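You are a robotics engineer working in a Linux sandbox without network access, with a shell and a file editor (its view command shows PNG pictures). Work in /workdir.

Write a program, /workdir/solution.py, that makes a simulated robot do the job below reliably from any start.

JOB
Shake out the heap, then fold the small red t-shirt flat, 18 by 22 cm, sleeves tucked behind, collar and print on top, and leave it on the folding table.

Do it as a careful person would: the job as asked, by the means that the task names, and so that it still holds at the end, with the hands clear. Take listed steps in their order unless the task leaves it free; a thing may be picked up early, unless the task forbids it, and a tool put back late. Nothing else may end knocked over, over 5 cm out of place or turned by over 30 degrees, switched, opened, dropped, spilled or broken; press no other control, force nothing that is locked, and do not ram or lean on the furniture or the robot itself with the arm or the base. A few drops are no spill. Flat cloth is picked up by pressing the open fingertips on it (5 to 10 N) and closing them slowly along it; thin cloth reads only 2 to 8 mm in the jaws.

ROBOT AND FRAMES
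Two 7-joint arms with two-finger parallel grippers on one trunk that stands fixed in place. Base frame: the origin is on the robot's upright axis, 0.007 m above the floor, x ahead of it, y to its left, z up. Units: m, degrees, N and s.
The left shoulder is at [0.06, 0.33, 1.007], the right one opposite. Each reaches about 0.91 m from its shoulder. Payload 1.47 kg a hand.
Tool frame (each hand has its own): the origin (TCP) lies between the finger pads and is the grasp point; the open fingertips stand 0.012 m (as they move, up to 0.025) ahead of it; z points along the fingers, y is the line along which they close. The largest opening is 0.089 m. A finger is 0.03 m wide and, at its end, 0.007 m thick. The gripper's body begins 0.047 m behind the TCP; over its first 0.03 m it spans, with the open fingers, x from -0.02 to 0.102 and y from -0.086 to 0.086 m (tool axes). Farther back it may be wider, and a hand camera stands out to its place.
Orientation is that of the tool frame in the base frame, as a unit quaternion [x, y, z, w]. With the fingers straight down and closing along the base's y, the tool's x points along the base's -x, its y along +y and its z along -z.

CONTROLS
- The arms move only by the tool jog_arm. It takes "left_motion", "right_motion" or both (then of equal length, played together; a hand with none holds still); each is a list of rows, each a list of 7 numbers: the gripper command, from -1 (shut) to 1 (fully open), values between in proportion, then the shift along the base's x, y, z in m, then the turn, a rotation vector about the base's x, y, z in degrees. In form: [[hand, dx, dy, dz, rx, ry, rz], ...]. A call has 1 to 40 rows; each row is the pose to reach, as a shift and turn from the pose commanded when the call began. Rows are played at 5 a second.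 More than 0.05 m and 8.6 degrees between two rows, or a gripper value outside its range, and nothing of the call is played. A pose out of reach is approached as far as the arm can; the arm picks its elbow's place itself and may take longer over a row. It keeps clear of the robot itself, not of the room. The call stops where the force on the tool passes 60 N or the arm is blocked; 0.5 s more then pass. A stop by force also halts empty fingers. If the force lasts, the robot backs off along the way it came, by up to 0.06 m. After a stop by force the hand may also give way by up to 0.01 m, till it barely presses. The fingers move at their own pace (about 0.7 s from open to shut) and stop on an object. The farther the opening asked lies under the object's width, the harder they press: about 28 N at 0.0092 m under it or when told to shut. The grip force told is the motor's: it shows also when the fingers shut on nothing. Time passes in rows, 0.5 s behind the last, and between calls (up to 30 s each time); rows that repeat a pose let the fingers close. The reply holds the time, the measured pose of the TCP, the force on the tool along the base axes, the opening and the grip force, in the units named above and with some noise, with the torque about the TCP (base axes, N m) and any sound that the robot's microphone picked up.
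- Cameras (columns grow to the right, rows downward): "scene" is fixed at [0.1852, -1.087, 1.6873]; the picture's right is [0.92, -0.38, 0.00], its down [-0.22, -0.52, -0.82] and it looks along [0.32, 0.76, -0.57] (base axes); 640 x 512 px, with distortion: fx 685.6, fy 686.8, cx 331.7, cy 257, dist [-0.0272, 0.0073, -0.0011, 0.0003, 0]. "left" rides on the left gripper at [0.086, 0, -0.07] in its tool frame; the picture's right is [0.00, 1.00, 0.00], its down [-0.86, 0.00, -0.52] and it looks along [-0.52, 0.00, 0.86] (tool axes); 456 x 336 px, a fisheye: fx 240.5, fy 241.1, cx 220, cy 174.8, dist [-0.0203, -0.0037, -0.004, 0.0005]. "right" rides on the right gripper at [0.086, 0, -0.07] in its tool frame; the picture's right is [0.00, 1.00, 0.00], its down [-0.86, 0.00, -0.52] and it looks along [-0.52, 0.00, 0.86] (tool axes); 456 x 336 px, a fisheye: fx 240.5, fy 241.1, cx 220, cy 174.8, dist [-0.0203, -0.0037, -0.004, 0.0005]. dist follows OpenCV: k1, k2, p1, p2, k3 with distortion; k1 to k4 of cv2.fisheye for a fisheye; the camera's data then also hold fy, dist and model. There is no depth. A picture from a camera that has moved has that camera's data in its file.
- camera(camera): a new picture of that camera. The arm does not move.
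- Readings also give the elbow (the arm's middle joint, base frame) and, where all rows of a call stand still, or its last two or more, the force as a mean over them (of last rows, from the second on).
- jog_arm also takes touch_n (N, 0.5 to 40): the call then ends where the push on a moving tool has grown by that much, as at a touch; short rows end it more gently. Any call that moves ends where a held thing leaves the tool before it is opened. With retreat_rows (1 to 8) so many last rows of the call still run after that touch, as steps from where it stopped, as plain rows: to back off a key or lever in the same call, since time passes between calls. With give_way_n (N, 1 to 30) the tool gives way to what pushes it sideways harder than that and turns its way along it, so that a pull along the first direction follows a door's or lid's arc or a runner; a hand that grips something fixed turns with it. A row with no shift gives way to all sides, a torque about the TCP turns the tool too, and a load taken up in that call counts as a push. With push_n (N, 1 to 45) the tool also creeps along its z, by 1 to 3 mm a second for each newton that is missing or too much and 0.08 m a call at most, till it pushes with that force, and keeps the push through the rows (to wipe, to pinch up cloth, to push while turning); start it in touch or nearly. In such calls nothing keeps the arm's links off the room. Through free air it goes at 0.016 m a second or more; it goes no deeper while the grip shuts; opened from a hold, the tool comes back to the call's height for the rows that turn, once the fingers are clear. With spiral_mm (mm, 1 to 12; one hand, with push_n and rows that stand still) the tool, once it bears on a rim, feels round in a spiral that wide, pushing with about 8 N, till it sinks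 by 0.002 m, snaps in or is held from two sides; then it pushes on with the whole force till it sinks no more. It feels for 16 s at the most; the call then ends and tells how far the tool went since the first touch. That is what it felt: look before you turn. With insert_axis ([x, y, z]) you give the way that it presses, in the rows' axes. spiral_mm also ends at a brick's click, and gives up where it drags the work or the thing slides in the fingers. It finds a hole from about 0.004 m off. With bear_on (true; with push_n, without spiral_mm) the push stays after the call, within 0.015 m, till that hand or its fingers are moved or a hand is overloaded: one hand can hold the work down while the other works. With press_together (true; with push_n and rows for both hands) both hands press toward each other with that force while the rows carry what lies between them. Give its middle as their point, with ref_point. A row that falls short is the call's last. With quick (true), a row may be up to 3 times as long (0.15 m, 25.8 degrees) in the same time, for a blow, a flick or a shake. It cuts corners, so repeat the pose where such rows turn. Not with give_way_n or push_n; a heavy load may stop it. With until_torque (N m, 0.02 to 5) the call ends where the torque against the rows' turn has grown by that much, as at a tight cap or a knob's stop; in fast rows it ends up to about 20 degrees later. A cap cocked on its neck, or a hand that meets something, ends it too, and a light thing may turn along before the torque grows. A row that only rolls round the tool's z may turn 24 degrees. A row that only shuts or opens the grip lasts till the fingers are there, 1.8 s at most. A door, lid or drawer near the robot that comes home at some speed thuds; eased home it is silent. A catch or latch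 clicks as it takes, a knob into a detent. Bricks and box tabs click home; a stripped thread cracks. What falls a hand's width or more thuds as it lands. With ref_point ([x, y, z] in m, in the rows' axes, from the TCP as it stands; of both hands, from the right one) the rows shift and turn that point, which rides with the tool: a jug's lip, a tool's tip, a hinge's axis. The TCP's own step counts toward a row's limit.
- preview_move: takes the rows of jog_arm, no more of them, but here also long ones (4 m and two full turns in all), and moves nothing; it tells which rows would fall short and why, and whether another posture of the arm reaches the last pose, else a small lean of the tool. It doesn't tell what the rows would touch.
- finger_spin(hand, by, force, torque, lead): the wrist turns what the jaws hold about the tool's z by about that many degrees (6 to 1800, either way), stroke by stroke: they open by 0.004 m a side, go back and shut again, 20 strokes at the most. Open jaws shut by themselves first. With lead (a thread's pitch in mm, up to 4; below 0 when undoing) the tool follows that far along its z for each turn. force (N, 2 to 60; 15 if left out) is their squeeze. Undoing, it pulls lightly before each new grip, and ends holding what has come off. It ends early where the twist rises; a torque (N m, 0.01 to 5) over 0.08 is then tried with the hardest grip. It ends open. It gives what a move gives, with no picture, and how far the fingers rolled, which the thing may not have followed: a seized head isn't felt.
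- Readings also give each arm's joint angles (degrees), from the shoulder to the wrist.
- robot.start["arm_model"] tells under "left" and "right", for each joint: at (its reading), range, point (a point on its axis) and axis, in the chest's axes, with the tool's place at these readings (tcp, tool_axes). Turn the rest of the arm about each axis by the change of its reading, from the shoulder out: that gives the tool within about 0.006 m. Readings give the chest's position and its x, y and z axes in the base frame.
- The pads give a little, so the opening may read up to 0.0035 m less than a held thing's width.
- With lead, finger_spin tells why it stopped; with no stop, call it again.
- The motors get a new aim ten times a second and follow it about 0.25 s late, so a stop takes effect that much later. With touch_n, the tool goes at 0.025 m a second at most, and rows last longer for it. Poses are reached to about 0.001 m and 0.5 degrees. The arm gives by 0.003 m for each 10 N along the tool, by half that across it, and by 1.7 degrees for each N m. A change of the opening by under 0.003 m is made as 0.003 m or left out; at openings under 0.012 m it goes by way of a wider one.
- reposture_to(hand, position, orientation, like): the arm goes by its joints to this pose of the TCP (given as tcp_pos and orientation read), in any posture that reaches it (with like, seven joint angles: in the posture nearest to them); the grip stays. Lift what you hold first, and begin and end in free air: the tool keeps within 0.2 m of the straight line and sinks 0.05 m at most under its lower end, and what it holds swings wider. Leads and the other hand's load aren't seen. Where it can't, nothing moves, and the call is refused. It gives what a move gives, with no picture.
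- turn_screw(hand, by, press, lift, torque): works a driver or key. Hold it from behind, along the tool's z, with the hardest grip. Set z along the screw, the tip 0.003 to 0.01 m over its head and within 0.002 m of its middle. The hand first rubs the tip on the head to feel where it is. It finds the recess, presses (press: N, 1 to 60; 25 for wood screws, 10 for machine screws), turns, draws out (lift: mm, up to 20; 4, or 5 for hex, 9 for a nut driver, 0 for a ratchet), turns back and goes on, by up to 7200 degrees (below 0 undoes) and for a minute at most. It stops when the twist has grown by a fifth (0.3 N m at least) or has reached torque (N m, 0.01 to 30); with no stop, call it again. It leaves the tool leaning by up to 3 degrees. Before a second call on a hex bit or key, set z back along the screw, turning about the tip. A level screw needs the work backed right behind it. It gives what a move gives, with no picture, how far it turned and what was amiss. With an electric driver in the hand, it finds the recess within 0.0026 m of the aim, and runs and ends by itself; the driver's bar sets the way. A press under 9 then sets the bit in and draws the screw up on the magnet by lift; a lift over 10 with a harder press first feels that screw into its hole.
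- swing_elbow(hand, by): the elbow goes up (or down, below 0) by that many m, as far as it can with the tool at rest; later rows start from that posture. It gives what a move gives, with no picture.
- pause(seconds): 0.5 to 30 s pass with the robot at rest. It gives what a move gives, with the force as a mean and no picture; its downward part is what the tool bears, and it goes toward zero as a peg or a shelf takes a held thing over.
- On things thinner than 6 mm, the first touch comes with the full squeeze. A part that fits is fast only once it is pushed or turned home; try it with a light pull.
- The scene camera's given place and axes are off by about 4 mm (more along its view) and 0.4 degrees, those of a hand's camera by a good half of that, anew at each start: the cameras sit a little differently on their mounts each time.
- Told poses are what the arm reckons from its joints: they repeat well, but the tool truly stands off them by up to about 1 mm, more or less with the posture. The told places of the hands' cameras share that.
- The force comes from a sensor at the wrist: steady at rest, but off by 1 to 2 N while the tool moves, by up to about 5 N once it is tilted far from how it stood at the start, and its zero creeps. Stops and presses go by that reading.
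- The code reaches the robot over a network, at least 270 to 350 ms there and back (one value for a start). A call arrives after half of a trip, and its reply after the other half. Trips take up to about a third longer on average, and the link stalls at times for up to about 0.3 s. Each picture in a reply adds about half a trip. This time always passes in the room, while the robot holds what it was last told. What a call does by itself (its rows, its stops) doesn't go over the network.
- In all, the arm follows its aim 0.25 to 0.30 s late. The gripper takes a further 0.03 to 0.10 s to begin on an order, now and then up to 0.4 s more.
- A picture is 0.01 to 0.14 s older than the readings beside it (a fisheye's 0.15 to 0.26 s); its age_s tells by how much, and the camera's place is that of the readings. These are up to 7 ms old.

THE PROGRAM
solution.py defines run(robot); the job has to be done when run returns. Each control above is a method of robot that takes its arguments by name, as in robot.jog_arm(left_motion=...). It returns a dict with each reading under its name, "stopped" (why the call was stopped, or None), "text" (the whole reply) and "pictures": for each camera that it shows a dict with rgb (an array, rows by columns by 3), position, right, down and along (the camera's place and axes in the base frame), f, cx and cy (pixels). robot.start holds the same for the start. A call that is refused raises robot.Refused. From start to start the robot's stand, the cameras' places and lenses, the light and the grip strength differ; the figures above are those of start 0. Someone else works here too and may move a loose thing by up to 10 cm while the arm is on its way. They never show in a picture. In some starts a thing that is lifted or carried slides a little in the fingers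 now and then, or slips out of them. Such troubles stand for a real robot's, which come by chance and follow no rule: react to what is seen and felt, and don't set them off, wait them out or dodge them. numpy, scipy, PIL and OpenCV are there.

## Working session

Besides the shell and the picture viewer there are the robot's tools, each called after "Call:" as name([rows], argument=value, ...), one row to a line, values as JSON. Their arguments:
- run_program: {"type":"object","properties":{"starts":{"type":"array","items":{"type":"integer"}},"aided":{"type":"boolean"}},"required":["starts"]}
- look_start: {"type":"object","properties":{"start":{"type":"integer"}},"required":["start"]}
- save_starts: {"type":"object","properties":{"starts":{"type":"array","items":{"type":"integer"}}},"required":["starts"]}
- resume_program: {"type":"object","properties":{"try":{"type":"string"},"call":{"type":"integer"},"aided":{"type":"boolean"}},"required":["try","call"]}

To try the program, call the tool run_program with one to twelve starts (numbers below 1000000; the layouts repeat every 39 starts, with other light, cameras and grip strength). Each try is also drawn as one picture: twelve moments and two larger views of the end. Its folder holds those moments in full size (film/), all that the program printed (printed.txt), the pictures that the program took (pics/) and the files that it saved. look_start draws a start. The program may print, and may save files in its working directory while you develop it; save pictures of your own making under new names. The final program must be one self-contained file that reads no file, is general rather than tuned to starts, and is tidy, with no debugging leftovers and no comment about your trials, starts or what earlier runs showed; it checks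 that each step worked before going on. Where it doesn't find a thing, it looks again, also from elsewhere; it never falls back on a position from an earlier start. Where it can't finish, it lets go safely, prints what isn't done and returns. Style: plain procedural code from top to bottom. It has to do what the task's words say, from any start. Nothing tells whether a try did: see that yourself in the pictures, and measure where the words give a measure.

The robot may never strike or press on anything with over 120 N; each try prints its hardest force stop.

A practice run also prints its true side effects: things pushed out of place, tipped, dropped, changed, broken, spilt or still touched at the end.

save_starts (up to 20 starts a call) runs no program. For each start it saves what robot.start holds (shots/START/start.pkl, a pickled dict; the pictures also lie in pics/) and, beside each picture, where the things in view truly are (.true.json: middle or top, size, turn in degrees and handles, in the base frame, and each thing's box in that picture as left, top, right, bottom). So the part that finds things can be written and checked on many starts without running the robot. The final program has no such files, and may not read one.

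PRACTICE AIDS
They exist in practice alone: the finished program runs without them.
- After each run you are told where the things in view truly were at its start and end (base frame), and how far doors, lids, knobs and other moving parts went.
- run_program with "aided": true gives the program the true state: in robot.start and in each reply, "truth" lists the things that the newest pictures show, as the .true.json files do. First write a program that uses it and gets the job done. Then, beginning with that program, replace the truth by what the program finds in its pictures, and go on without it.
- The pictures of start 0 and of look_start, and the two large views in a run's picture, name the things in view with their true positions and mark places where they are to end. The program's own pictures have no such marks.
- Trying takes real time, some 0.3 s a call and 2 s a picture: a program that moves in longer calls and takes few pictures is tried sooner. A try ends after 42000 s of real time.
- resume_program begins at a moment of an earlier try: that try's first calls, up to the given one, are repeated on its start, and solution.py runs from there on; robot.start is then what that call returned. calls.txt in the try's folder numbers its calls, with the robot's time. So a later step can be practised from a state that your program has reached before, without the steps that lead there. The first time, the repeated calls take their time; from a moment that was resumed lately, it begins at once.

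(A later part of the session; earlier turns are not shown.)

```bash
cd /workdir/dev; cat parts/20_vision.py
```

```text
# ---------------------------------------------------------------- pictures

CELL = 0.002
MAP_X, MAP_Y = np.arange(-0.30, 0.42, CELL), np.arange(-0.48, 0.64, CELL)
MAP = np.stack(np.meshgrid(MAP_X, MAP_Y, indexing="ij"), -1)
ON_TABLE = (MAP[..., 0] > FRONT) & (MAP[..., 0] < BACK) & (MAP[..., 1] > RIGHT)
UNDER_WARMER = (MAP[..., 0] > 0.06) & (MAP[..., 1] > 0.195)
OPEN_GRIPPER = np.array([
    [[-0.019, 0.040, -0.06], [0.019, 0.060, 0.016]], [[-0.019, -0.060, -0.06], [0.019, -0.040, 0.016]],
    [[-0.021, 0.045, -0.09], [0.021, 0.092, -0.022]], [[-0.021, -0.092, -0.09], [0.021, -0.045, -0.022]],
    [[-0.04, -0.07, -0.2], [0.04, 0.07, -0.062]],
])


def project(picture, points):
    """Pixels of base-frame points, and which of them the picture covers."""
    rays = np.asarray(points, float) - picture["position"]
    x, y, z = rays @ picture["right"], rays @ picture["down"], rays @ picture["along"]
    k = picture.get("dist", np.zeros(5))
    if picture.get("model") == "fisheye":
        radius = np.hypot(x, y) + 1e-12
        angle = np.arctan2(radius, z)
        gain = angle * np.polyval([k[3], k[2], k[1], k[0], 1], angle ** 2) / radius
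        u, v, covered = x * gain, y * gain, angle < 1.02
    else:
        x, y = x / np.maximum(z, 0.01), y / np.maximum(z, 0.01)
        square = x * x + y * y
        gain = np.polyval([k[4], k[1], k[0], 1], np.minimum(square, 2))
        u = x * gain + 2 * k[2] * x * y + k[3] * (square + 2 * x * x)
        v = y * gain + k[2] * (square + 2 * y * y) + 2 * k[3] * x * y
        covered = (z > 0.01) & (square < 2)
    u, v = picture["cx"] + picture["f"] * u, picture["cy"] + picture.get("fy", picture["f"]) * v
    rows, columns = picture["rgb"].shape[:2]
    return u, v, covered & (u > 1) & (u < columns - 2) & (v > 1) & (v < rows - 2)


def sample(picture, points):
    u, v, covered = project(picture, points)
    return cv2.remap(picture["rgb"], u.astype(np.float32), v.astype(np.float32), cv2.INTER_LINEAR), covered


def behind_boxes(eye, points, boxes):
    rays = points - eye + 1e-9
    hidden = np.zeros(points.shape[:-1], bool)
    for low, high in boxes:
        one, two = (low - eye) / rays, (high - eye) / rays
        enter, leave = np.minimum(one, two).max(-1), np.maximum(one, two).min(-1)
        hidden |= (enter < leave) & (enter < 1) & (leave > 0)
    return hidden


def hidden_cells(camera, eye):
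    """Cells of the map that furniture or the robot hide from a camera."""
    coarse = MAP[1::3, 1::3]
    points = np.dstack([coarse, np.full(coarse.shape[:2], 0.004)])
    hidden = behind_boxes(eye, points, FURNITURE[[1, 3]])
    rays, state = unit(points - eye), posture()
    for hand, arm in state.items():
        tcp, tool = arm["point"], arm["tool"]
        hidden |= behind_boxes((eye - tcp) @ tool, (points - tcp) @ tool, OPEN_GRIPPER)
        for ball in arm_balls(hand, arm["joints"])[:12 if hand == camera else None]:
            offset = ball[:3] - eye
            along = rays @ offset
            hidden |= (along > 0) & (offset @ offset - along ** 2 < (ball[3] + 0.015) ** 2)
    return cv2.resize(hidden.astype(np.float32), MAP.shape[1::-1]) > 0


def top_view(camera, picture):
    """A picture redrawn on the table's plane, with the table's colour made neutral."""
    points = np.dstack([MAP, np.full(MAP.shape[:2], 0.004)])
    rgb, seen = sample(picture, points @ rig["axes"].T + rig["origin"])
    eye = to_table(picture["position"])
    seen &= ~hidden_cells(camera, eye)
    tone = np.log(cv2.GaussianBlur(rgb.astype(np.float32), (0, 0), 0.6) + 6)
    red = tone[..., 0] - tone[..., 1]
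    if (seen & ON_TABLE).sum() > 500:
        bare = seen & ON_TABLE & (red < np.percentile(red[seen & ON_TABLE], 8) + 0.15)
        tone -= np.median(tone[bare], axis=0)
    return {"rgb": rgb, "tone": tone, "seen": seen, "eye": eye}


def disc(radius):
    size = 2 * int(round(radius / CELL)) + 1
    return cv2.getStructuringElement(cv2.MORPH_ELLIPSE, (size, size))


def morph(mask, operation, radius):
    return cv2.morphologyEx(mask.astype(np.uint8), operation, disc(radius)) > 0


def cloth_cells(view):
    """Red cloth in a top view, with the print on it filled in."""
    tone, seen = view["tone"], view["seen"]
    red, yellow = tone[..., 0] - tone[..., 1], tone[..., 1] - tone[..., 2]
    strong = seen & ON_TABLE & (red > 0.45)
    if strong.sum() < 100:
        return np.zeros_like(seen)
    cloth = seen & (red > 0.42 * np.median(red[strong])) & (ON_TABLE | (red > yellow + 0.2))
    cloth |= seen & (yellow > 0.6) & (MAP[..., 0] > FRONT + 0.012) & morph(cloth, cv2.MORPH_DILATE, 0.02)
    return ndimage.binary_fill_holes(morph(morph(cloth, cv2.MORPH_CLOSE, 0.004), cv2.MORPH_OPEN, 0.004))


def shirt_cells(view):
    """The largest patch of red cloth on the table."""
    labels, count = ndimage.label(cloth_cells(view))
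    return labels == 1 + np.bincount(labels[ON_TABLE], minlength=count + 2)[1:].argmax()


def outline(mask):
    """The mask's rim in table coordinates, anticlockwise, a point every 4 mm."""
    rim = max(cv2.findContours(mask.astype(np.uint8), cv2.RETR_EXTERNAL, cv2.CHAIN_APPROX_NONE)[0], key=len)[:, 0]
    rim = ndimage.gaussian_filter1d(MAP[rim[:, 1], rim[:, 0]], 1.0, axis=0, mode="wrap")
    return evenly(rim, 0.004)


def evenly(polygon, step):
    closed = np.vstack([polygon, polygon[:1]])
    length = np.concatenate([[0], np.cumsum(np.linalg.norm(np.diff(closed, axis=0), axis=1))])
    stations = np.arange(0, length[-1], step)
    return np.column_stack([np.interp(stations, length, values) for values in closed.T])


def corners_of(mask):
    """Convex corners of a mask: (point, inward direction, turn in degrees)."""
    rim = outline(mask)
    behind, ahead = unit(rim - np.roll(rim, 7, 0)), unit(np.roll(rim, -7, 0) - rim)
    bend = wrap(bearing(ahead.T) - bearing(behind.T))
    peaks = np.flatnonzero((bend == ndimage.maximum_filter1d(bend, 13, mode="wrap")) & (bend > 25))
    return [(rim[i], unit(ahead[i] - behind[i]), bend[i]) for i in peaks]


def cell_of(points):
    index = np.round((np.asarray(points) - MAP[0, 0]) / CELL).astype(int)
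    return np.clip(index[..., 0], 0, len(MAP_X) - 1), np.clip(index[..., 1], 0, len(MAP_Y) - 1)


def local_shift(earlier, view, point):
    """How far the cloth round a point lies off its place in an earlier view; None if it looks different."""
    mask, now = earlier["shirt"], cloth_cells(view)
    distance = np.linalg.norm(MAP - point, axis=-1)
    near = view["seen"] & earlier["seen"] & (distance < 0.06)
    if near.sum() < 500:
        return np.zeros(2)
    weight = np.exp(-(distance[near] / 0.035) ** 2)
    shifts = np.array(list(itertools.product(np.arange(-0.03, 0.031, CELL), repeat=2)))
    wrong = (mask[cell_of(MAP[near] - shifts[:, None])] != now[near]) @ weight / weight.sum()
    best = np.argmin(wrong + np.linalg.norm(shifts, axis=1))
    return shifts[best] if wrong[best] < 0.12 and np.linalg.norm(shifts[best]) < 0.028 else None
```

```bash
cd /workdir/dev; cat parts/30_handling.py
```

```text
# ---------------------------------------------------------------- looking and pinching

class Hindered(Exception):
    """A step could not be carried out; the shirt has to be looked at again."""


def perform(rows, what, **options):
    if not rows:
        raise Hindered("found no safe way to " + what)
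    if play(rows, **options)["stopped"] and "touch_n" not in options:
        raise Hindered("was stopped trying to " + what)


def parking_poses(hand):
    toward = outward(hand, np.array([0.0, -0.1]))
    for aside, radius in itertools.product((0, 15, -15, 30), (0.36, 0.42, 0.3)):
        point = at(shoulder(hand)[:2] + radius * heading(toward + SIDE[hand] * aside), 0.24)
        yield point, fingers_down(outward(hand, point)), WIDE


def lookout_poses(hand, nearest, y):
    """Poses from which the hand's camera sees the table from x = `nearest` on, past its own fingers."""
    for x, z in itertools.product(np.arange(0.0, -0.3, -0.04), (0.66, 0.62, 0.56)):
        tool = fingers_down(0, 39 - np.degrees(np.arctan2(x - nearest, z)))
        point = np.array([x, y, z]) - tool @ HAND_CAMERA
        if wrist_span(hand, point, tool) < WRIST_REACH - 0.005:
            yield point, tool, WIDE


def photograph(camera):
    return top_view(camera, rig["robot"].camera(camera=camera)["pictures"][camera])


def view_from(nearest, y):
    near, far = rig["near"], OTHER[rig["near"]]
    rows = first(route({near: lookout, far: parking})
                 for lookout in lookout_poses(near, nearest, y) for parking in parking_poses(far))
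    if rows:
        perform(rows + rows[-1:], "look at the table", quick=True)
    for hand, poses in ((far, parking_poses(far)), (near, lookout_poses(near, nearest, y))):
        if not rows or abs(rig["now"][hand + "_joint angles"][2]) > 50:
            if not any(unwind(hand, point, tool) for point, tool, _ in poses) and not rows:
                raise Hindered("found no safe way to look at the table")
    return photograph(near)


def look():
    """The table from above with the shirt marked; a second picture fills in what the first one misses."""
    view = view_from(FRONT - 0.03, -0.07)
    shirt = shirt_cells(view)
    cut = morph(shirt, cv2.MORPH_DILATE, 0.004) & ~view["seen"] & ~UNDER_WARMER
    if cut.sum() > 30:
        x, y = MAP[cut].mean(0)
        other = view_from(FRONT + (0.1 if x > 0.1 else -0.1), np.clip(y, -0.15, 0.12))
        view["tone"] = np.where(view["seen"][..., None], view["tone"], other["tone"])
        view["seen"] |= other["seen"]
        shirt = shirt_cells(view)
    return {**view, "shirt": shirt}


def pinch_height(tool):
    """Height of the TCP at which the shut fingertips touch the table."""
    return -0.0245 * tool[2, 2] + 0.015 * abs(tool[2, 0])


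def pinch_tools(hand, spot):
    """(cost, tool axes) of the ways to set both fingertips on the table at a spot, best first."""
    options = []
    for aside, tilt in itertools.product(range(0, 360, 15), (0, 15, 30, 42, 52, -20, -35)):
        yaw, askew = spot["closing"] + 90 + aside, abs(wrap(2 * aside)) / 2
        twist = abs(wrap(yaw - outward(hand, spot["point"])))
        tool = fingers_down(yaw, tilt)
        if askew <= spot["leeway"] and twist < 130 and \
                0.17 < wrist_span(hand, at(spot["point"], 0.04), tool) < WRIST_REACH - 0.01:
            options.append((20 * askew / spot["leeway"] + 0.7 * abs(tilt) + 0.003 * twist ** 2, tool))
    return sorted(options, key=lambda option: option[0])


def descent(spots, tools, begin, margin):
    return plan({hand: [(at(spot["point"], 0.085), tools[hand], grip_for(spot["opening"]), 2),
                        (at(spot["point"], pinch_height(tools[hand]) + 0.016), tools[hand], None, 2)]
                 for hand, spot in spots.items()}, begin, margin=margin, **BRISK)


def approach(spots, goes_on):
    """Rows that bring each hand's camera over its spot, and the tool axes to pinch with.

    `goes_on` plans, from the arms' state at the pinch, what is to follow; that has to be possible too."""
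    choices = itertools.product(*[pinch_tools(hand, spot) for hand, spot in spots.items()])
    choices = sorted(choices, key=lambda choice: sum(cost for cost, _ in choice))
    for choice in choices[:12] + choices[12::len(choices) // 30 + 1]:
        tools = {hand: tool for hand, (_, tool) in zip(spots, choice)}
        rows = route({hand: (at(spots[hand]["point"] - 0.8 * (tool @ HAND_CAMERA)[:2], 0.125), tool, WIDE)
                      for hand, tool in tools.items()})
        down = rows and descent(spots, tools, rows[-1], 0.016)
        onward = down and goes_on(down[-1])
        if onward and roomy(down + onward):
            return rows, tools
    return None


def holds(hand):
    return rig["grip"][hand] == SHUT and rig["now"][hand + "_gripper_width"] > 0.0008


def check_hold(hands):
    if not all(holds(hand) for hand in hands):
        raise Hindered("lost hold of the cloth")


def pinch(view, spots, way):
    """Check the spots from close above, press the fingertips on them and close them along the cloth."""
    rows, tools = way
    perform(rows + rows[-1:], "reach the shirt", quick=True)
    for hand, spot in spots.items():
        shift = local_shift(view, photograph(hand), spot["point"])
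        if shift is None:
            raise Hindered("found the shirt moved")
        spot["point"] = spot["point"] + shift
    perform(descent(spots, tools, posture(), 0.004), "come down on the shirt", quick=True)
    closing = {hand: [(None, None, None, 5), (tcp_of(hand) + 0.001 * UP, None, SHUT, 5), (None, None, SHUT)]
               for hand in spots}
    perform(plan(closing, margin=0), "pinch the cloth", push_n=8)
    check_hold(spots)


def let_go(hands, away=(0.0, 0.0)):
    """Open the fingers a little and draw them up off the cloth."""
    def leaving(shift):
        return plan({hand: [(tcp_of(hand) + 0.001 * UP, None, grip_for(0.028), 2),
                            (tcp_of(hand) + at(shift, 0.03), None, None),
                            (tcp_of(hand) + at(shift, 0.13), None, None)] for hand in hands}, margin=0.004)
    perform(leaving(away) or leaving((0.0, 0.0)), "let go")


# ---------------------------------------------------------------- shaking out

def shake_rows(hands, begin, stroke):
    steps = [{hand: (begin[hand]["point"] - drop * UP, None, None) for hand in hands}
             for drop in (stroke, 0, stroke, 0, 0)]
    return plan(together(*steps), begin, **FASTEST)


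def shake(hands):
    """Jerk the hanging shirt up and down."""
    rows = first(shake_rows(hands, posture(), stroke) for stroke in (0.13, 0.08, 0.04, 0.0))
    perform(rows, "shake the shirt", quick=True)
    check_hold(hands)


def trail_rows(hand, begin):
    """Rows that hang the shirt from one hand, and rows that then draw it out along the table."""
    held = begin[hand]["point"]
    for x, y in ((-0.06, 0.25), (-0.05, 0.2), (-0.04, 0.15), (-0.02, 0.1), (-0.07, 0.05)):
        path = [np.array(point) for point in ((x, y, 0.54), (x, y - 0.1, 0.47), (-0.06, -0.29, 0.045))]
        poses = [(point, relaxed(hand, point), None) for point in path]
        up = plan({hand: [(at(held, 0.15), None, None, 2), poses[0]]}, begin, **BRISK)
        out = up and plan({hand: poses[1:]}, up[-1], **BRISK)
        if out and shake_rows([hand], up[-1], 0.13):
            return up, out
    return None


def shake_by_one_hand(view, spot, way):
    hand, = way[1]
    pinch(view, {hand: spot}, way)
    up, out = trail_rows(hand, posture()) or (None, None)
    perform(up, "lift the shirt", quick=True)
    shake([hand])
    perform(out, "draw the shirt out", quick=True)
    let_go([hand])


def span_of(state):
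    """The line from the right hand to the left: its middle, the way it faces and its length."""
    left, right = state["left"]["point"][:2], state["right"]["point"][:2]
    return (left + right) / 2, wrap(bearing(left - right) - 90), np.linalg.norm(left - right)


def yaw_of(tool):
    """The side that the camera would be on if the fingers were swung straight down."""
    return np.degrees(np.arctan2(tool[1, 0] + tool[0, 1], tool[0, 0] - tool[1, 1]))


def both_hands(begin, middle, facing, gap, z):
    """Waypoints at the ends of a level line; the hands turn along with it as far as is easy."""
    step = {}
    for hand in HANDS:
        point = at(middle + SIDE[hand] * gap / 2 * heading(facing + 90), z)
        yaw = yaw_of(begin[hand]["tool"]) + facing - span_of(begin)[1]
        yaw = outward(hand, point) + np.clip(wrap(yaw - outward(hand, point)), -75, 75)
        step[hand] = point, relaxed(hand, point, yaw), None
    return step


def stretch_rows(begin, gap):
    middle, facing, _ = span_of(begin)
    return plan(together(both_hands(begin, middle, facing, gap, begin["left"]["point"][2])), begin, step=0.01)


def hoist_rows(begin):
    """Rows that lift two pinches and turn the shirt to hang along the table's front, with room to stretch it."""
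    middle, facing, gap = span_of(begin)
    for goal in ((-0.13, -0.06), (-0.15, -0.02), (-0.1, -0.1)):
        steps = [both_hands(begin, middle + share * (goal - middle), (1 - share) * facing, gap,
                            0.13 + 0.3 * share ** 0.6) for share in np.linspace(0, 1, 3 + int(abs(facing) / 25))]
        rows = plan(together(*steps), begin, **BRISK)
        if rows and stretch_rows(rows[-1], 0.52):
            return rows
    return None


def fling_rows(begin, end, facing, forward, travel, depth):
    """Rows to the start of a swing, and the swing that throws the shirt out and lays it down."""
    gap, way = span_of(begin)[2], forward * heading(facing)
    ahead = np.array([1, 1, 1, 1, 1, 1, 0.95, 0.7, 0.35, 0]) * travel - [0.22, 0.22, 0.12, 0, 0, 0, 0, 0, 0, 0]
    heights = 0.04 + np.array([0.39, 0.41, 0.38, 0.32, 0.43, 0.36, 0.22, 0.11, 0.06, 0]) * min(1, depth / 0.38)
    steps = [both_hands(begin, end + x * way, facing, gap, z) for x, z in zip(ahead, heights)]
    ready = plan(together(both_hands(begin, end + (travel - 0.09) * way, facing, gap, 0.43)), begin, **BRISK)
    swing = ready and plan(together(*steps), ready[-1], **FASTEST)
    return (ready, swing) if swing and len(swing) == len(steps) else None


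def lay_sites(gap, depth):
    """Where the hands may end, which way they face and throw and how far they travel, best first."""
    sites = []
    for facing, forward in ((0, 1), (15, 1), (-15, 1)):
        way, side = forward * heading(facing), heading(facing + 90)
        ends = np.array(list(itertools.product(np.arange(-0.17, 0.1, 0.03), np.arange(-0.33, 0.2, 0.03))))
        cloth = ends[:, None] + [sign * width * side + length * way for sign in (1, -1)
                                 for width, length in ((gap / 2, 0), (0.16, 0.8 * depth), (0.06, depth))]
        x, y = cloth[..., 0], cloth[..., 1]
        fits = (x > FRONT + 0.025) & (x < BACK - 0.06) & (y > RIGHT + 0.02) & (y < 0.19 + np.clip(-x, 0, 0.1))
        for end, travel in itertools.product(ends[fits.all(1)], np.arange(0.06, 0.25, 0.03)):
            if all(np.linalg.norm(at(end + travel * way + SIDE[hand] * gap / 2 * side, min(depth + 0.09, 0.47))
                                  - shoulder(hand)) < 0.89 for hand in HANDS):
                off_centre = np.linalg.norm(end + depth / 2 * way - [0.0, -0.07])
                sites.append((0.5 * off_centre - travel, end, facing, forward, travel))
    return [site[1:] for site in sorted(sites, key=lambda site: site[0])]


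def stretch():
    """Draw the hands apart until the cloth between them is just taut."""
    perform(first(stretch_rows(posture(), gap) for gap in (0.52, 0.48, 0.42)), "stretch the shirt", touch_n=3)
    check_hold(HANDS)


def shake_by_both_hands(view, spots, way):
    pinch(view, spots, way)
    perform(hoist_rows(posture()), "lift the shirt", quick=True)
    check_hold(HANDS)
    stretch()
    shake(HANDS)
    stretch()
    gap = span_of(posture())[2]
    depth = np.interp(gap, [0.36, 0.44], [0.4, 0.32])
    ready, swing = first(fling_rows(posture(), *site, depth) for site in lay_sites(gap, depth)) or (None, None)
    perform(ready, "carry the shirt", quick=True)
    perform(swing, "lay the shirt out", quick=True)
    let_go(HANDS, (-0.02, 0.0))
```

```bash
cd /workdir/dev; cat xdev.py mk.py e9.py util.py tops.py
```

```text
# ================= development harness
import pickle, time, builtins
def print(*a,**k):
    with open('log.txt','a') as f: builtins.print(*a,**k,file=f)
def short(v):
    if isinstance(v,np.ndarray): return str(v.round(3).tolist()) if v.size<=4 else '.'
    if isinstance(v,(float,np.floating)): return f'{v:.3f}'
    if isinstance(v,dict): return '.' if 'rgb' in v or 'joints' in str(v.get('left',''))[:2000] else '{'+' '.join(f'{k}:{short(x)}' for k,x in v.items())+'}'
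    if isinstance(v,(list,tuple)): return '('+' '.join(map(short,v))+')' if len(v)<6 else '.'
    return str(v)[:40]
def status(tag=''):
    r=rig['now']
    print(f"{r['t']:.0f}s/{time.time()-rig['w']:.0f}",tag,*[f"{h[0]}{short(tcp_of(h))}w{r[h+'_gripper_width']*1000:.1f}" for h in HANDS if rig['grip'][h]<0])
def traced(*names):
    for n in names:
        def w(*a,_f=globals()[n],_n=n,**k):
            try: return _f(*a,**k)
            finally: status(_n)
        globals()[n]=w
class Spy:
    def __init__(s,r): s.r=r; s.start=r.start; s.Refused=r.Refused
    def __getattr__(s,n): return getattr(s.r,n)
    def jog_arm(s,**k):
        t=rig['now']['t']; r=s.r.jog_arm(**k); keep=lambda d:{a:b for a,b in d.items() if a.startswith(('left_','right_')) or a in('t','stopped')}
        with open('jogs.pk','ab') as f: pickle.dump((keep(rig['now']),k,keep(r)),f)
        if r['stopped'] and 'as was asked' not in r['stopped']: print('  STOPPED',r['stopped'])
        for l in r['text'].split('\n'):
            if l and not l.startswith(('t:','left_','right_','chest','left joints','right joints','stops so','hardest','stopped in')): print('  >',l)
        return r
    def reposture_to(s,**k):
        print('  reposture',k['hand'],rig['now'][k['hand']+'_joint angles'],np.round(k['like']),rig['now']['t']); r=s.r.reposture_to(**k); print('    ->',r[k['hand']+'_joint angles'],r['t'],r['stopped']); return r
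    def camera(s,camera):
        r=s.r.camera(camera=camera); rig['n']+=1
        t=[t for t in r.get('truth',[]) if 'shirt' in t['name']]
        rig['truth']={k:(to_table(v) if k in('centre','corners','own_corners','neck') else v) for k,v in t[0].items()} if t else None
        tag='scene' if camera=='scene' else 'top' if tcp_of(camera)[2]>0.35 else 'near'
        pickle.dump(dict(pic=r['pictures'][camera],R=rig['axes'],o=rig['origin'],truth=rig['truth'],tag=tag,memo=rig.get('memo'),start={k:rig['start'][k] for k in('arm_model','chest position','chest axes')},r={k:v for k,v in rig['now'].items() if k not in('pictures','text','arm_model')}),open(f"s{rig['n']:03d}_{tag}_{camera}.pkl",'wb'))
        if tag=='top': print(f"== s{rig['n']:03d}",rig['truth'] and rig['truth']['lies_open'])
        return r
def init(robot):
    st={**START0,**{k:v for k,v in robot.start.items() if k not in('arm_model','chest position','chest axes')}}
    rig.update(robot=Spy(robot),start=st,now=robot.start,n=0,w=time.time())
    if 'left_tcp_pos' not in robot.start: rig['now']=robot.pause(seconds=0.5)
    rig['grip']={h:(rig['now'][h+'_gripper_width']/0.0445-1 if rig['now'][h+'_gripper_width']>0.02 else -1.0) for h in HANDS}
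    set_frame(YAW,ORG); rig['near']=min(HANDS,key=lambda h:np.linalg.norm(shoulder(h)[:2]-[0,-0.05]))
def unroll():
    for h in HANDS:
        q=np.array(rig['now'][h+'_joint angles']); ax=arm_pose(h,q)[3][6]
        perform(first(plan({h:[(0.5*(p+tcp_of(h)),turn(-ax*np.radians(q[6])*0.45)@tool_of(h),None),(p,M,None)]},**BRISK) for p,M,_ in parking_poses(h) for p in [p+0.08*UP]),'unroll',quick=True)
import sys
from util import *
def block(starts):
    D={}
    for i in starts:
        R,o=true_frame(i);s=load(i)
        D[i]=(np.degrees(np.arctan2(R[1,0],R[0,0])).item(),o.tolist(),{k:s[k] for k in('arm_model','chest position','chest axes','left_tcp_pos')})
    return f"\nDEV={D!r}\n"+'''
def pickstart(robot):
    global YAW,ORG,START0,NO
    NO=min(DEV,key=lambda i:np.linalg.norm(np.array(DEV[i][2]['left_tcp_pos'])-robot.start.get('left_tcp_pos',0)))
    YAW,ORG,START0=DEV[NO]; init(robot)
'''
src=''.join(open(f).read() for f in sorted(glob.glob('parts/[1-8]*.py')))
open('/workdir/solution.py','w').write(src+open('xdev.py').read()+block(map(int,sys.argv[2:]))+open(sys.argv[1]).read())
traced('pinch','stretch','let_go')
def corner_spot(c,closing): return {'point':c[0]+0.018*c[1],'closing':closing,'leeway':90,'opening':0.04}
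def put_down():
    print(*[np.round(rig["now"][h+"_joint angles"]) for h in HANDS])
    hs=[h for h in HANDS if rig['grip'][h]<0.5]
    H=[h for h in HANDS if holds(h)]
    if len(H)==1 and tcp_of(H[0])[2]>0.1:
        h=H[0]; perform(first(route({OTHER[h]:p}) for p in parking_poses(OTHER[h])),'park',quick=True)
        up,out=trail_rows(h,posture()); perform(up+out,'trail',quick=True); hs=H
    elif H:
        perform(plan({h:[(at(tcp_of(h),0.05),None,None)] for h in H},margin=0),'lower')
    if hs: let_go(hs)
def run(robot):
    pickstart(robot); unroll(); prev=[]; near=rig['near']
    for cyc in range(9):
        v=look(); photograph('scene'); m=v['shirt']
        if rig['now']['t']>165 or (rig['truth'] and rig['truth']['lies_open']>0.86): break
        C=[c for c in corners_of(m) if c[0][0]+0.018*c[1][0]>FRONT+0.012 and c[0][1]+0.018*c[1][1]>RIGHT+0.012]; mid=MAP[m].mean(0)
        def age(c): return max([a for p,a in prev if np.linalg.norm(p-c[0])<0.06],default=0)
        def worth(c):
            far=abs((c[0]-prev[0][0])@across(unit(prev[1][0]-prev[0][0]))) if len(prev)==2 and not age(c) else np.linalg.norm(c[0]-mid)
            return min(c[2],90)/90+3*far-0.3*age(c)
        P=[(worth(a)+worth(b)+2*min(d,0.3)-(2 if age(a) and age(b) else 0),a,b) for a in C for b in C for d in [np.linalg.norm(a[0]-b[0])] if d>0.2 and abs(wrap(bearing(a[0]-b[0])-90+YAW))<115]
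        try:
            for _,a,b in sorted(P,key=lambda p:-p[0]) if prev else []:
                spots={'left':corner_spot(a,bearing(a[0]-b[0])),'right':corner_spot(b,bearing(a[0]-b[0]))}
                way=approach(spots,hoist_rows)
                print('  pair',short((_,a[0],b[0],age(a),age(b))),'ok' if way else short(rig.get('why'))); rig['why']=None
                if way:
                    shake_by_both_hands(v,spots,way); prev=[(tcp_of('left')[:2],age(a)+1),(tcp_of('right')[:2],age(b)+1)]; break
            else:
                for c in sorted(C,key=lambda c:-worth(c)):
                    spot=corner_spot(c,bearing(c[1])); way=approach({near:spot},lambda s:(trail_rows(near,s) or [None,None])[1])
                    if way: shake_by_one_hand(v,spot,way); prev=[(tcp_of(near)[:2],1)]; break
                else: print('no single',rig['why']); break
        except Hindered as e:
            print('HINDERED',e,rig.get('why')); put_down()
_ls=lay_sites
def lay_sites(gap,depth):
    photograph('scene'); return _ls(gap,depth)
_fr=fling_rows
def fling_rows(b,*a):
    r=_fr(b,*a)
    if r: print('  fling',short(a)); rig['memo']=dict(site=a,gap=span_of(b)[2])
    return r
import pickle,numpy as np,json,cv2,glob,os
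def load(i):
    return pickle.load(open(f'/workdir/shots/{i}/start.pkl','rb'))
def things(i):
    th={}
    for c in ['scene','left','right']:
        for t in json.load(open(f'/workdir/shots/{i}/pics/000_{c}.true.json'))['things']: th[t['name']]=t
    return th
def Rz(a): return np.array([[np.cos(a),-np.sin(a),0],[np.sin(a),np.cos(a),0],[0,0,1]])
def true_frame(i):
    th=things(i)
    if 'towel warmer door' in th and 'folding table' not in th:
        d=th['towel warmer door']; v=np.array(d['pivot'])-np.array(d['handles'][0])
        # in table frame pivot (0.074,0.629), handle (0.034,0.245)
        a=np.arctan2(v[1],v[0])-np.arctan2(0.384,0.040); R=Rz(a)
        return R,np.array(d['handles'][0])-R@np.array([0.034,0.245,0.2])
    if 'folding table' not in th: return None,None
    T=th['folding table']; return Rz(np.radians(T['yaw']+90)),np.array(T['top'])
def project(pic,P):
    P=np.asarray(P,float); d=P-np.asarray(pic['position'])
    x=d@np.asarray(pic['right']);y=d@np.asarray(pic['down']);z=d@np.asarray(pic['along'])
    k=pic['dist']
    if pic['model']=='fisheye':
        r=np.hypot(x,y)+1e-12; t=np.arctan2(r,z); t2=t*t
        td=t*(1+t2*(k[0]+t2*(k[1]+t2*(k[2]+t2*k[3])))); u=x/r*td; v=y/r*td; ok=t<1.15
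    else:
        ok=z>0.05; z=np.maximum(z,0.05); x=x/z;y=y/z;r2=x*x+y*y; g=1+r2*(k[0]+r2*(k[1]+r2*k[4]))
        u=x*g+2*k[2]*x*y+k[3]*(r2+2*x*x); v=y*g+k[2]*(r2+2*y*y)+2*k[3]*x*y; ok&=r2<1.2
    return np.stack([np.where(ok,pic['cx']+pic['f']*u,-9),np.where(ok,pic['cy']+pic['fy']*v,-9)],-1)
def ray(pic,uv):
    K=np.array([[pic['f'],0,pic['cx']],[0,pic['fy'],pic['cy']],[0,0,1]])
    uv=np.asarray(uv,float).reshape(-1,1,2)
    n=(cv2.fisheye.undistortPoints if pic['model']=='fisheye' else cv2.undistortPoints)(uv,K,np.asarray(pic['dist'],float)).reshape(-1,2)
    d=n[:,:1]*np.asarray(pic['right'])+n[:,1:]*np.asarray(pic['down'])+np.asarray(pic['along'])
    return d/np.linalg.norm(d,axis=1,keepdims=True)
"""tops.py cols width run... : top views of runs with the pinch places"""
from dv import *
def jogs(d):
    out=[]
    with open(d+'/jogs.pk','rb') as f:
        try:
            while 1: out.append(pickle.load(f))
        except EOFError: return out
if __name__=='__main__':
  ims=[];lab=[]
  for r in sys.argv[3:]:
    d=r if '/' in r else '../runs/'+r; J=jogs(d); fs=sorted(glob.glob(d+'/s*_top_*')); T=[pickle.load(open(f,'rb'))['r']['t'] for f in fs]+[1e9]
    for k,f in enumerate(fs):
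        if k and T[k]-T[k-1]<4.5: continue
        v=view_of(f); im=draw(v,None); nxt=[t for t in T if t>T[k]+4.5][0]
        for a,kw,b in J:
            if 'push_n' in kw and T[k]<b['t']<nxt:
                for h in HANDS:
                    if h+'_motion' in kw:
                        p=to_table(b[h+'_tcp_pos']); y=(rig['axes'].T@Rotation.from_quat(b[h+'_orientation']).as_matrix())[:,1]*0.02
                        cv2.line(im,px(p-y),px(p+y),(0,200,0),2); cv2.putText(im,f"{h[0]}{b[h+'_gripper_width']*1000:.1f}",px(p+[0.025,0.02,0]),0,0.45,(255,0,0),1)
        ims.append(crop(im)); lab.append(r.split('start')[-1]+f.split('/')[-1][:4]+f" {T[k]:.0f}s")
  tile(ims,int(sys.argv[1]),int(sys.argv[2]),labels=lab)
```

```bash
cd /workdir/dev; cat dv.py world.py fake.py e10.py t6.py; ls ../runs | tr '\n' ' '; ls ../runs/011_start0; cat ../runs/011_start0/log.txt | head -60
```

```text
"""dev helpers that load the solution's parts"""
import sys,re
from util import *
import util
from mont import tile
for f in sorted(glob.glob('/workdir/dev/parts/*.py')): exec(compile(open(f).read(),f,'exec'))
def restore(f):
    d=pickle.load(open(f,'rb'))
    st=d.get('start') or load(int(re.search(r'_start(\d+)',f).group(1))%39)
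    rig.update(start=st,now=d['r'],grip={h:1 for h in HANDS}); set_frame(np.degrees(np.arctan2(d['R'][1,0],d['R'][0,0])),d['o'])
    return d
def view_of(f):
    d=restore(f); v=top_view(f.split('_')[-1][:-4],d['pic']); v['truth']=d.get('truth'); v['tag']=d.get('tag'); return v
def px(p): return int(round((MAP_Y[-1]-p[1])/CELL)),int(round((MAP_X[-1]-p[0])/CELL))
def draw(v,mask=None,truth=True):
    im=np.clip(np.exp(v['tone'])*215,0,255)[...,::-1]; im=255*(im/255)**0.8; im[~v['seen']]*=0.5
    im=np.ascontiguousarray(im[::-1,::-1].astype(np.uint8))
    if mask is not None: cv2.drawContours(im,cv2.findContours(np.ascontiguousarray(mask[::-1,::-1]).astype(np.uint8),0,1)[0],-1,(0,255,0),1)
    if truth and v.get('truth'):
        for k,p in enumerate([*v['truth']['own_corners'],v['truth']['neck']]): cv2.circle(im,px(p),4,[(255,255,0),(255,255,0),(0,255,255),(0,255,255),(255,0,255)][k],-1 if p[2]>0.004 else 1)
    return im
def crop(im): return im[40:335,170:540]
if __name__=='__main__':
    ims=[];fs=sys.argv[3:]
    for f in fs:
        v=view_of(f); ims.append(crop(draw(v,shirt_cells(v))))
    tile(ims,int(sys.argv[1]),int(sys.argv[2]),labels=[f.split('start')[-1][:-4] for f in fs])
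"""fake robot with an origami shirt, for logic + kinematics tests"""
from fake import *
from matplotlib_free import inside
from scipy import ndimage
HALF=np.array([(0,-0.42),(0.155,-0.42),(0.152,-0.173),(0.196,-0.187),(0.246,-0.105),(0.15,-0.042),(0.048,0),(0.028,-0.014),(0,-0.017)])
POLY=np.vstack([HALF,HALF[-2:0:-1]*[-1,1]])
G=np.stack(np.meshgrid(np.arange(-.25,.25,.002),np.arange(-.43,.01,.002)),-1).reshape(-1,2); G=G[inside(POLY,G)]
def un(v): return v/np.linalg.norm(v)
def ac(v): return np.array([-v[1],v[0]])
class World(Fake):
    def __init__(s,i,seed=0):
        super().__init__(i); s.R,s.o=true_frame(i); s.rng=np.random.default_rng(seed+i); s.held={}; s.high=False; s.rays={}
        s.U=G*s.rng.uniform(.97,1.03); s.X=s.U.copy(); s.up=np.ones(len(G),bool); s.lay=np.zeros(len(G))
        for k in range(4):
            a=s.rng.uniform(0,7); s.fold(s.X.mean(0)+0.03*np.array([np.cos(a),np.sin(a)]),np.array([np.cos(a),np.sin(a)]))
        s.X+=[-0.19-s.X[:,0].min(),0.0-s.X[:,1].mean()]
    def flat(s,c,ang,up):
        d=np.array([np.cos(ang),np.sin(ang)]); s.X=c+np.outer(s.U[:,1]+0.21,d)-np.outer(s.U[:,0],ac(d))*(1 if up else -1); s.up[:]=up; s.lay[:]=0
    def fold(s,p,n,top=True):
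        d=(s.X-p)@n; m=d>0; s.X[m]-=2*np.outer(d[m],n); s.up[m]^=True; s.lay[m]=(2*s.lay.max()+1 if top else 2*s.lay.min()-1)-s.lay[m]
    def tcp(s,h): return (np.array(s.r[h+'_tcp_pos'])-s.o)@s.R
    def jog_arm(s,**k):
        if 'touch_n' in k and len(s.held)==2 and s.tcp('left')[2]>0.2:
            g=np.linalg.norm(s.U[s.held['left']]-s.U[s.held['right']])
            n=1+sum(np.linalg.norm(np.array(s.r['left_tcp_pos'])+a[1:4]-s.r['right_tcp_pos']-b[1:4])<g for a,b in zip(k['left_motion'],k['right_motion'])); cut=n<len(k['left_motion'])
            k['left_motion']=k['left_motion'][:n];k['right_motion']=k['right_motion'][:n]; r=super().jog_arm(**k)
            if cut: r['stopped']='as was asked'
            return r
        before={h:s.tcp(h) for h in('left','right')}
        r=super().jog_arm(**k)
        for h in('left','right'):
            if h+'_motion' in k and k[h+'_motion'][-1][0]<-0.99 and h not in s.held:
                d=np.linalg.norm(s.X-s.tcp(h)[:2],axis=1); s.held[h]=np.argmin(np.maximum(d,0.004)-1e-6*s.lay)
        s.high|=any(s.tcp(h)[2]>0.3 for h in s.held)
        if len(s.held)==2 and s.tcp('left')[2]<0.1<before['left'][2]: s.dir=before['left'][:2]+np.array(k['left_motion'][-5][1:4])@s.R[:,:2]-s.tcp('left')[:2]
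        if s.held and all(r[h+'_gripper_width']>0.01 for h in s.held):
            P=[before[h][:2] for h in s.held]; I=list(s.held.values()); U=s.U-s.U[I[0]]
            if not s.high:
                p=s.X[I].mean(0); q=np.mean(P,0)
                if (q-p)@(p-s.X.mean(0))>0: s.X+=q-p
                else: s.fold((p+q)/2,un(p-q))
            elif len(I)==2:
                e=un(U[I[1]]); E=un(P[1]-P[0]); sg=np.sign(U.mean(0)@ac(e)); SG=np.sign(ac(E)@s.dir)
                s.X=P[0]+np.outer(U@e,E)+np.outer(U@ac(e),ac(E))*sg*SG; s.up[:]=sg*SG>0; s.lay[:]=0; s.fold(P[0]-0.022*SG*ac(E),-SG*ac(E),s.rng.random()<.5)
            else:
                e=un(U.mean(0)); s.X=P[0]+np.outer(U@e,[0,1])+np.outer(U@ac(e),[-1,0]); s.up[:]=True; s.lay[:]=0
                for n in([1,-.25],[-1,-.25])*3: s.fold(P[0]-[0,0.06],un(np.array(n)),s.rng.random()<.5)
            s.held={}; s.high=False
        return r
    def camera(s,camera):
        p=dict(s.start['pictures'][camera])
        if camera not in s.rays:
            H,W=p['rgb'].shape[:2]; s.rays[camera]=ray({**p,'right':[1,0,0],'down':[0,1,0],'along':[0,0,1]},np.stack(np.meshgrid(np.arange(W),np.arange(H)),-1)).reshape(H,W,3)
        if camera!='scene':
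            M=Rot.from_quat(s.r[camera+'_orientation']).as_matrix(); p.update(position=s.r[camera+'_tcp_pos']+M@[0.086,0,-0.07],right=M[:,1],down=M@un(np.array([-.86,0,-.52])),along=M@un(np.array([-.52,0,.86])))
        D=s.rays[camera]@np.array([p['right'],p['down'],p['along']])@s.R; e=(p['position']-s.o)@s.R; Q=e[:2]+D[...,:2]*(-e[2]/np.minimum(D[...,2:],-1e-3))
        col=np.tile(np.array([150,40,45],np.uint8),(len(G),1)); u,v=np.abs(G[:,0]),-G[:,1]
        col[s.up&(u<.044)&((abs(v-.09)<.014)|(abs(v-.175)<.014))]=(215,215,205); col[s.up&(u<.066)&(abs(v-.138)<.011)]=(200,170,30)
        im=np.full((600,700,3),180,np.uint8); o=np.argsort(s.lay,kind='stable'); ij=((s.X[o]+[.5,.7])/.002)
        J=(ij[:,None]+[(.25,.25),(.75,.25),(.25,.75),(.75,.75)]).astype(int).reshape(-1,2); im[J[:,0],J[:,1]]=np.repeat(col[o],4,0)
        p['rgb']=cv2.remap(im,((Q[...,1]+.7)/.002).astype('f4'),((Q[...,0]+.5)/.002).astype('f4'),1,borderValue=(180,180,180))
        K=[np.argmin(np.linalg.norm(G-q,axis=1)) for q in((-.155,-.42),(.155,-.42),(.246,-.105),(-.246,-.105),(0,0))]; B=np.c_[s.X[K],np.zeros(5)]@s.R.T+s.o
        return {'t':s.r['t'],'text':'','pictures':{camera:p},'truth':[dict(name='shirt',own_corners=B[:4],neck=B[4],lies_open=round((im[...,0]!=180).sum()/len(G),2))]}
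if __name__=='__main__':
    for i in sys.argv[1:]:
        d=f'/tmp/fake/w_start{i}'; os.system(f'rm -rf {d}; mkdir -p {d}'); os.chdir(d)
        sp=importlib.util.spec_from_file_location('sol','/workdir/solution.py');m=importlib.util.module_from_spec(sp);sp.loader.exec_module(m)
        try: m.run(World(int(i)%39,int(i)//39))
        except Exception:
            import traceback; print('start',i,traceback.format_exc()[-500:])
"""kinematic stand-in for the robot, for dry runs"""
import sys,importlib.util,copy
from util import *
import kin
from scipy.spatial.transform import Rotation as Rot
class Fake:
    class Refused(Exception): pass
    def __init__(s,i):
        s.start=load(i); s.r={k:v for k,v in s.start.items() if k not in('pictures','arm_model')}; s.r['text']=''; s.r['truth']=list(things(i).values()); s.z=true_frame(i)[1][2]
    def preview_move(s,**k): return dict(s.r)
    def reposture_to(s,hand,position,orientation,like):
        s.r.update({hand+'_tcp_pos':position,hand+'_orientation':orientation,hand+'_joint angles':np.round(like,1).tolist(),'stopped':None}); return dict(s.r)
    def pause(s,**k): return dict(s.r)
    def camera(s,camera): return {**s.r,'pictures':{camera:s.start['pictures'][camera]}}
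    def jog_arm(s,left_motion=None,right_motion=None,quick=False,touch_n=None,**k):
        s.r['stopped']=None
        for h,rows in(('left',left_motion),('right',right_motion)):
            if rows is None: continue
            assert 1<=len(rows)<=40
            p0=np.array(s.r[h+'_tcp_pos']);M0=Rot.from_quat(s.r[h+'_orientation']);q=s.r[h+'_joint angles'];lp,lM=p0,M0
            for row in rows:
                p=p0+row[1:4];M=Rot.from_rotvec(row[4:],degrees=True)*M0
                assert np.linalg.norm(p-lp)<=0.05*(3 if quick else 1),np.linalg.norm(p-lp)
                assert np.degrees((M*lM.inv()).magnitude())<=8.6*(3 if quick else 1)
                if touch_n and p[2]<s.z+0.025: s.r['stopped']='the force on the tool changed by as much as was asked';p,M=lp,lM;break
                q=kin.track(s.start['arm_model'][h],np.array(q)*[1,1,.93,1,1,1,1],p,M.as_matrix(),1);lp,lM=p,M
            s.r.update({h+'_tcp_pos':p.tolist(),h+'_orientation':M.as_quat().tolist(),h+'_joint angles':np.round(q,1).tolist(),h+'_gripper_width':max(0.003,(row[0]+1)*0.0445)});n=len(rows)
        s.r['t']=round(s.r['t']+0.85+0.2*n,1)
        return dict(s.r)
if __name__=='__main__':
    os.makedirs('/tmp/fake',exist_ok=True);os.chdir('/tmp/fake')
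    for i in sys.argv[1:]:
        sp=importlib.util.spec_from_file_location('sol','/workdir/solution.py');m=importlib.util.module_from_spec(sp);sp.loader.exec_module(m)
        print('=== start',i)
        try: m.run(Fake(int(i)))
        except RuntimeError as e:
            import traceback; print('FAIL',e,[f.lineno for f in traceback.extract_tb(e.__traceback__)],traceback.extract_tb(e.__traceback__)[-2].line)
def run(robot):
    pickstart(robot); unroll()
    P={'left':np.array([0.1,0.0]),'right':np.array([0.15,-0.27])}
    for kw in (dict(),dict(insert_axis=[0,0,-1])):
        T={h:fingers_down(outward(h,P[h]),45) for h in HANDS}
        perform(route({h:(at(P[h],0.2),T[h],0) for h in HANDS}),'x',quick=True)
        perform(descent({h:dict(point=P[h],opening=0.04) for h in HANDS},T,posture(),0),'x',quick=True)
        print([tcp_of(h) for h in HANDS],rig['now']['t'])
        closing={h:[(None,None,None,5),(tcp_of(h)+0.001*UP,None,SHUT,5),(None,None,SHUT)] for h in HANDS}
        try: perform(plan(closing,margin=0),'p',push_n=8,**kw)
        except robot.Refused as e: print('refused',e)
        status(); print([force_of(h) for h in HANDS]); let_go(HANDS); status()
from dv import *
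ims=[]
for f in sys.argv[1:]:
    v=view_of(f); im=draw(v,None)
    im=cv2.resize(im,None,fx=3,fy=3,interpolation=cv2.INTER_CUBIC)
    for x in np.arange(-0.25,0.3,0.05):
        for y in np.arange(-0.35,0.25,0.05):
            c=tuple(3*np.array(px((x,y)))+1); cv2.drawMarker(im,c,(255,0,0) if abs(x)>1e-6 or abs(y)>1e-6 else (0,255,0),0,7,1)
    ims.append(im[3*90:3*330,3*220:3*490])
tile(ims,2,810)
002_start1 004_start0 005_start1 005_start3 005_start7 006_start1 007_start1 008_start1 009_start0 009_start10 009_start11 009_start13 009_start14 009_start16 009_start3 009_start4 009_start5 009_start7 009_start8 009_start9 010_start1 011_start0 011_start1 011_start10 011_start11 011_start2 011_start20 011_start3 011_start4 011_start5 011_start6 011_start7 011_start8 012_start0 calls.txt
film
film.png
jogs.pk
log.txt
pics
printed.txt
s001_top_right.pkl
s002_scene_scene.pkl
s003_near_right.pkl
s004_top_right.pkl
s005_scene_scene.pkl
s006_near_left.pkl
s007_near_right.pkl
s008_scene_scene.pkl
s009_top_right.pkl
s010_scene_scene.pkl
s011_near_left.pkl
s012_near_right.pkl
s013_scene_scene.pkl
s014_top_right.pkl
s015_scene_scene.pkl
s016_near_left.pkl
s017_near_right.pkl
s018_scene_scene.pkl
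s019_top_right.pkl
s020_scene_scene.pkl
s021_near_left.pkl
s022_near_right.pkl
s023_scene_scene.pkl
s024_top_right.pkl
s025_scene_scene.pkl
s026_near_left.pkl
s027_near_right.pkl
s028_scene_scene.pkl
s029_top_right.pkl
s030_scene_scene.pkl
solution.py
== s001 0.21
17s/111 pinch r[-0.126, 0.091, 0.03]w4.0
27s/281 let_go r[-0.061, -0.29, 0.177]w27.5
== s004 0.36
  pair (3.472 [-0.063, 0.155] [-0.053, -0.314] 0 1) ok
40s/421 pinch l[-0.059, 0.142, 0.026]w4.0 r[-0.047, -0.296, 0.028]w5.3
45s/549 stretch l[-0.131, 0.186, 0.424]w4.0 r[-0.132, -0.305, 0.425]w5.3
48s/643 stretch l[-0.13, 0.195, 0.424]w4.0 r[-0.132, -0.313, 0.424]w5.3
  fling ([-0.17, -0.06] 0 1 0.120 0.320)
57s/853 let_go l[-0.191, 0.195, 0.17]w27.9 r[-0.191, -0.316, 0.17]w27.9
== s009 0.61
  pair (3.393 [0.065, 0.028] [0.009, -0.289] 0 0) ok
71s/974 pinch l[0.071, 0.014, 0.029]w3.3 r[-0.003, -0.275, 0.026]w3.3
76s/1050 stretch l[-0.129, 0.103, 0.419]w2.9 r[-0.131, -0.222, 0.423]w3.3
79s/1097 stretch l[-0.132, 0.107, 0.429]w2.9 r[-0.131, -0.226, 0.423]w3.3
  fling ([-0.17, -0.06] 0 1 0.240 0.400)
88s/1204 let_go l[-0.188, 0.109, 0.164]w27.9 r[-0.19, -0.228, 0.169]w28.4
== s014 0.73
  pair (4.324 [0.114, 0.068] [0.159, -0.215] 0 0) ok
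102s/1301 pinch l[0.119, 0.055, 0.028]w3.3 r[0.154, -0.199, 0.028]w2.9
106s/1353 stretch l[-0.131, 0.077, 0.42]w3.3 r[-0.131, -0.197, 0.422]w2.9
110s/1401 stretch l[-0.134, 0.081, 0.43]w3.3 r[-0.132, -0.201, 0.422]w2.9
  fling ([-0.17, -0.06] 0 1 0.240 0.400)
118s/1482 let_go l[-0.187, 0.084, 0.164]w27.9 r[-0.19, -0.204, 0.169]w27.9
== s019 0.82
  pair (4.035 [0.114, 0.14] [0.084, -0.294] 0 0) (left room [0.002, 0.139, 0.242])
  pair (3.999 [0.114, 0.14] [0.175, -0.16] 0 0) (left room [0.043, 0.171, 0.259])
  pair (3.775 [0.114, 0.14] [0.186, -0.06] 0 0) (left room [0.056, 0.131, 0.184])
  pair (3.757 [0.186, -0.06] [0.084, -0.294] 0 0) None
  pair (3.724 [0.114, 0.14] [-0.197, -0.216] 0 1) (left room [0.039, 0.178, 0.259])
  pair (3.622 [0.03, 0.104] [0.084, -0.294] 0 0) ok
137s/1591 pinch l[0.051, 0.097, 0.028]w3.5 r[0.079, -0.274, 0.028]w4.0
142s/1674 stretch l[-0.131, 0.148, 0.422]w3.5 r[-0.131, -0.267, 0.422]w4.0
146s/1738 stretch l[-0.132, 0.152, 0.429]w3.5 r[-0.131, -0.273, 0.423]w4.0
  fling ([-0.17, -0.12] 0 1 0.240 0.335)
154s/1857 let_go l[-0.19, 0.095, 0.166]w27.5 r[-0.19, -0.335, 0.171]w27.9
== s024 0.64
  pair (3.730 [0.057, 0.047] [0.069, -0.256] 0 0) ok
173s/1977 pinch l[0.05, 0.034, 0.028]w5.3 r[0.057, -0.241, 0.026]w3.5
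178s/2040 stretch l[-0.13, 0.089, 0.421]w4.0 r[-0.131, -0.208, 0.422]w3.5
181s/2079 stretch l[-0.132, 0.094, 0.43]w4.4 r[-0.131, -0.211, 0.422]w3.5
  fling ([-0.17, -0.06] 0 1 0.240 0.400)
190s/2167 let_go l[-0.19, 0.095, 0.164]w27.9 r[-0.189, -0.215, 0.169]w27.5
== s029 0.88
```

```bash
cd /workdir/dev; python3 tops.py 6 1800 011_start0 011_start1 011_start4 011_start8 2>&1 | tail -3; ls ../runs | grep 011
```

```text
011_start0
011_start1
011_start10
011_start11
011_start2
011_start20
011_start3
011_start4
011_start5
011_start6
011_start7
011_start8
```

View /workdir/pics/a.png

```text
read_image /workdir/pics/a.png failed: ret.returncode=1, ret.stderr=b'convert: the picture is 10800x5740 pixels; each side may be at most 4096\n'
```

```bash
cd /workdir/dev; python3 tops.py 7 280 011_start0 011_start1 011_start4 011_start8 011_start3 011_start5 2>&1 | tail -3
```

```text
(no output)
```

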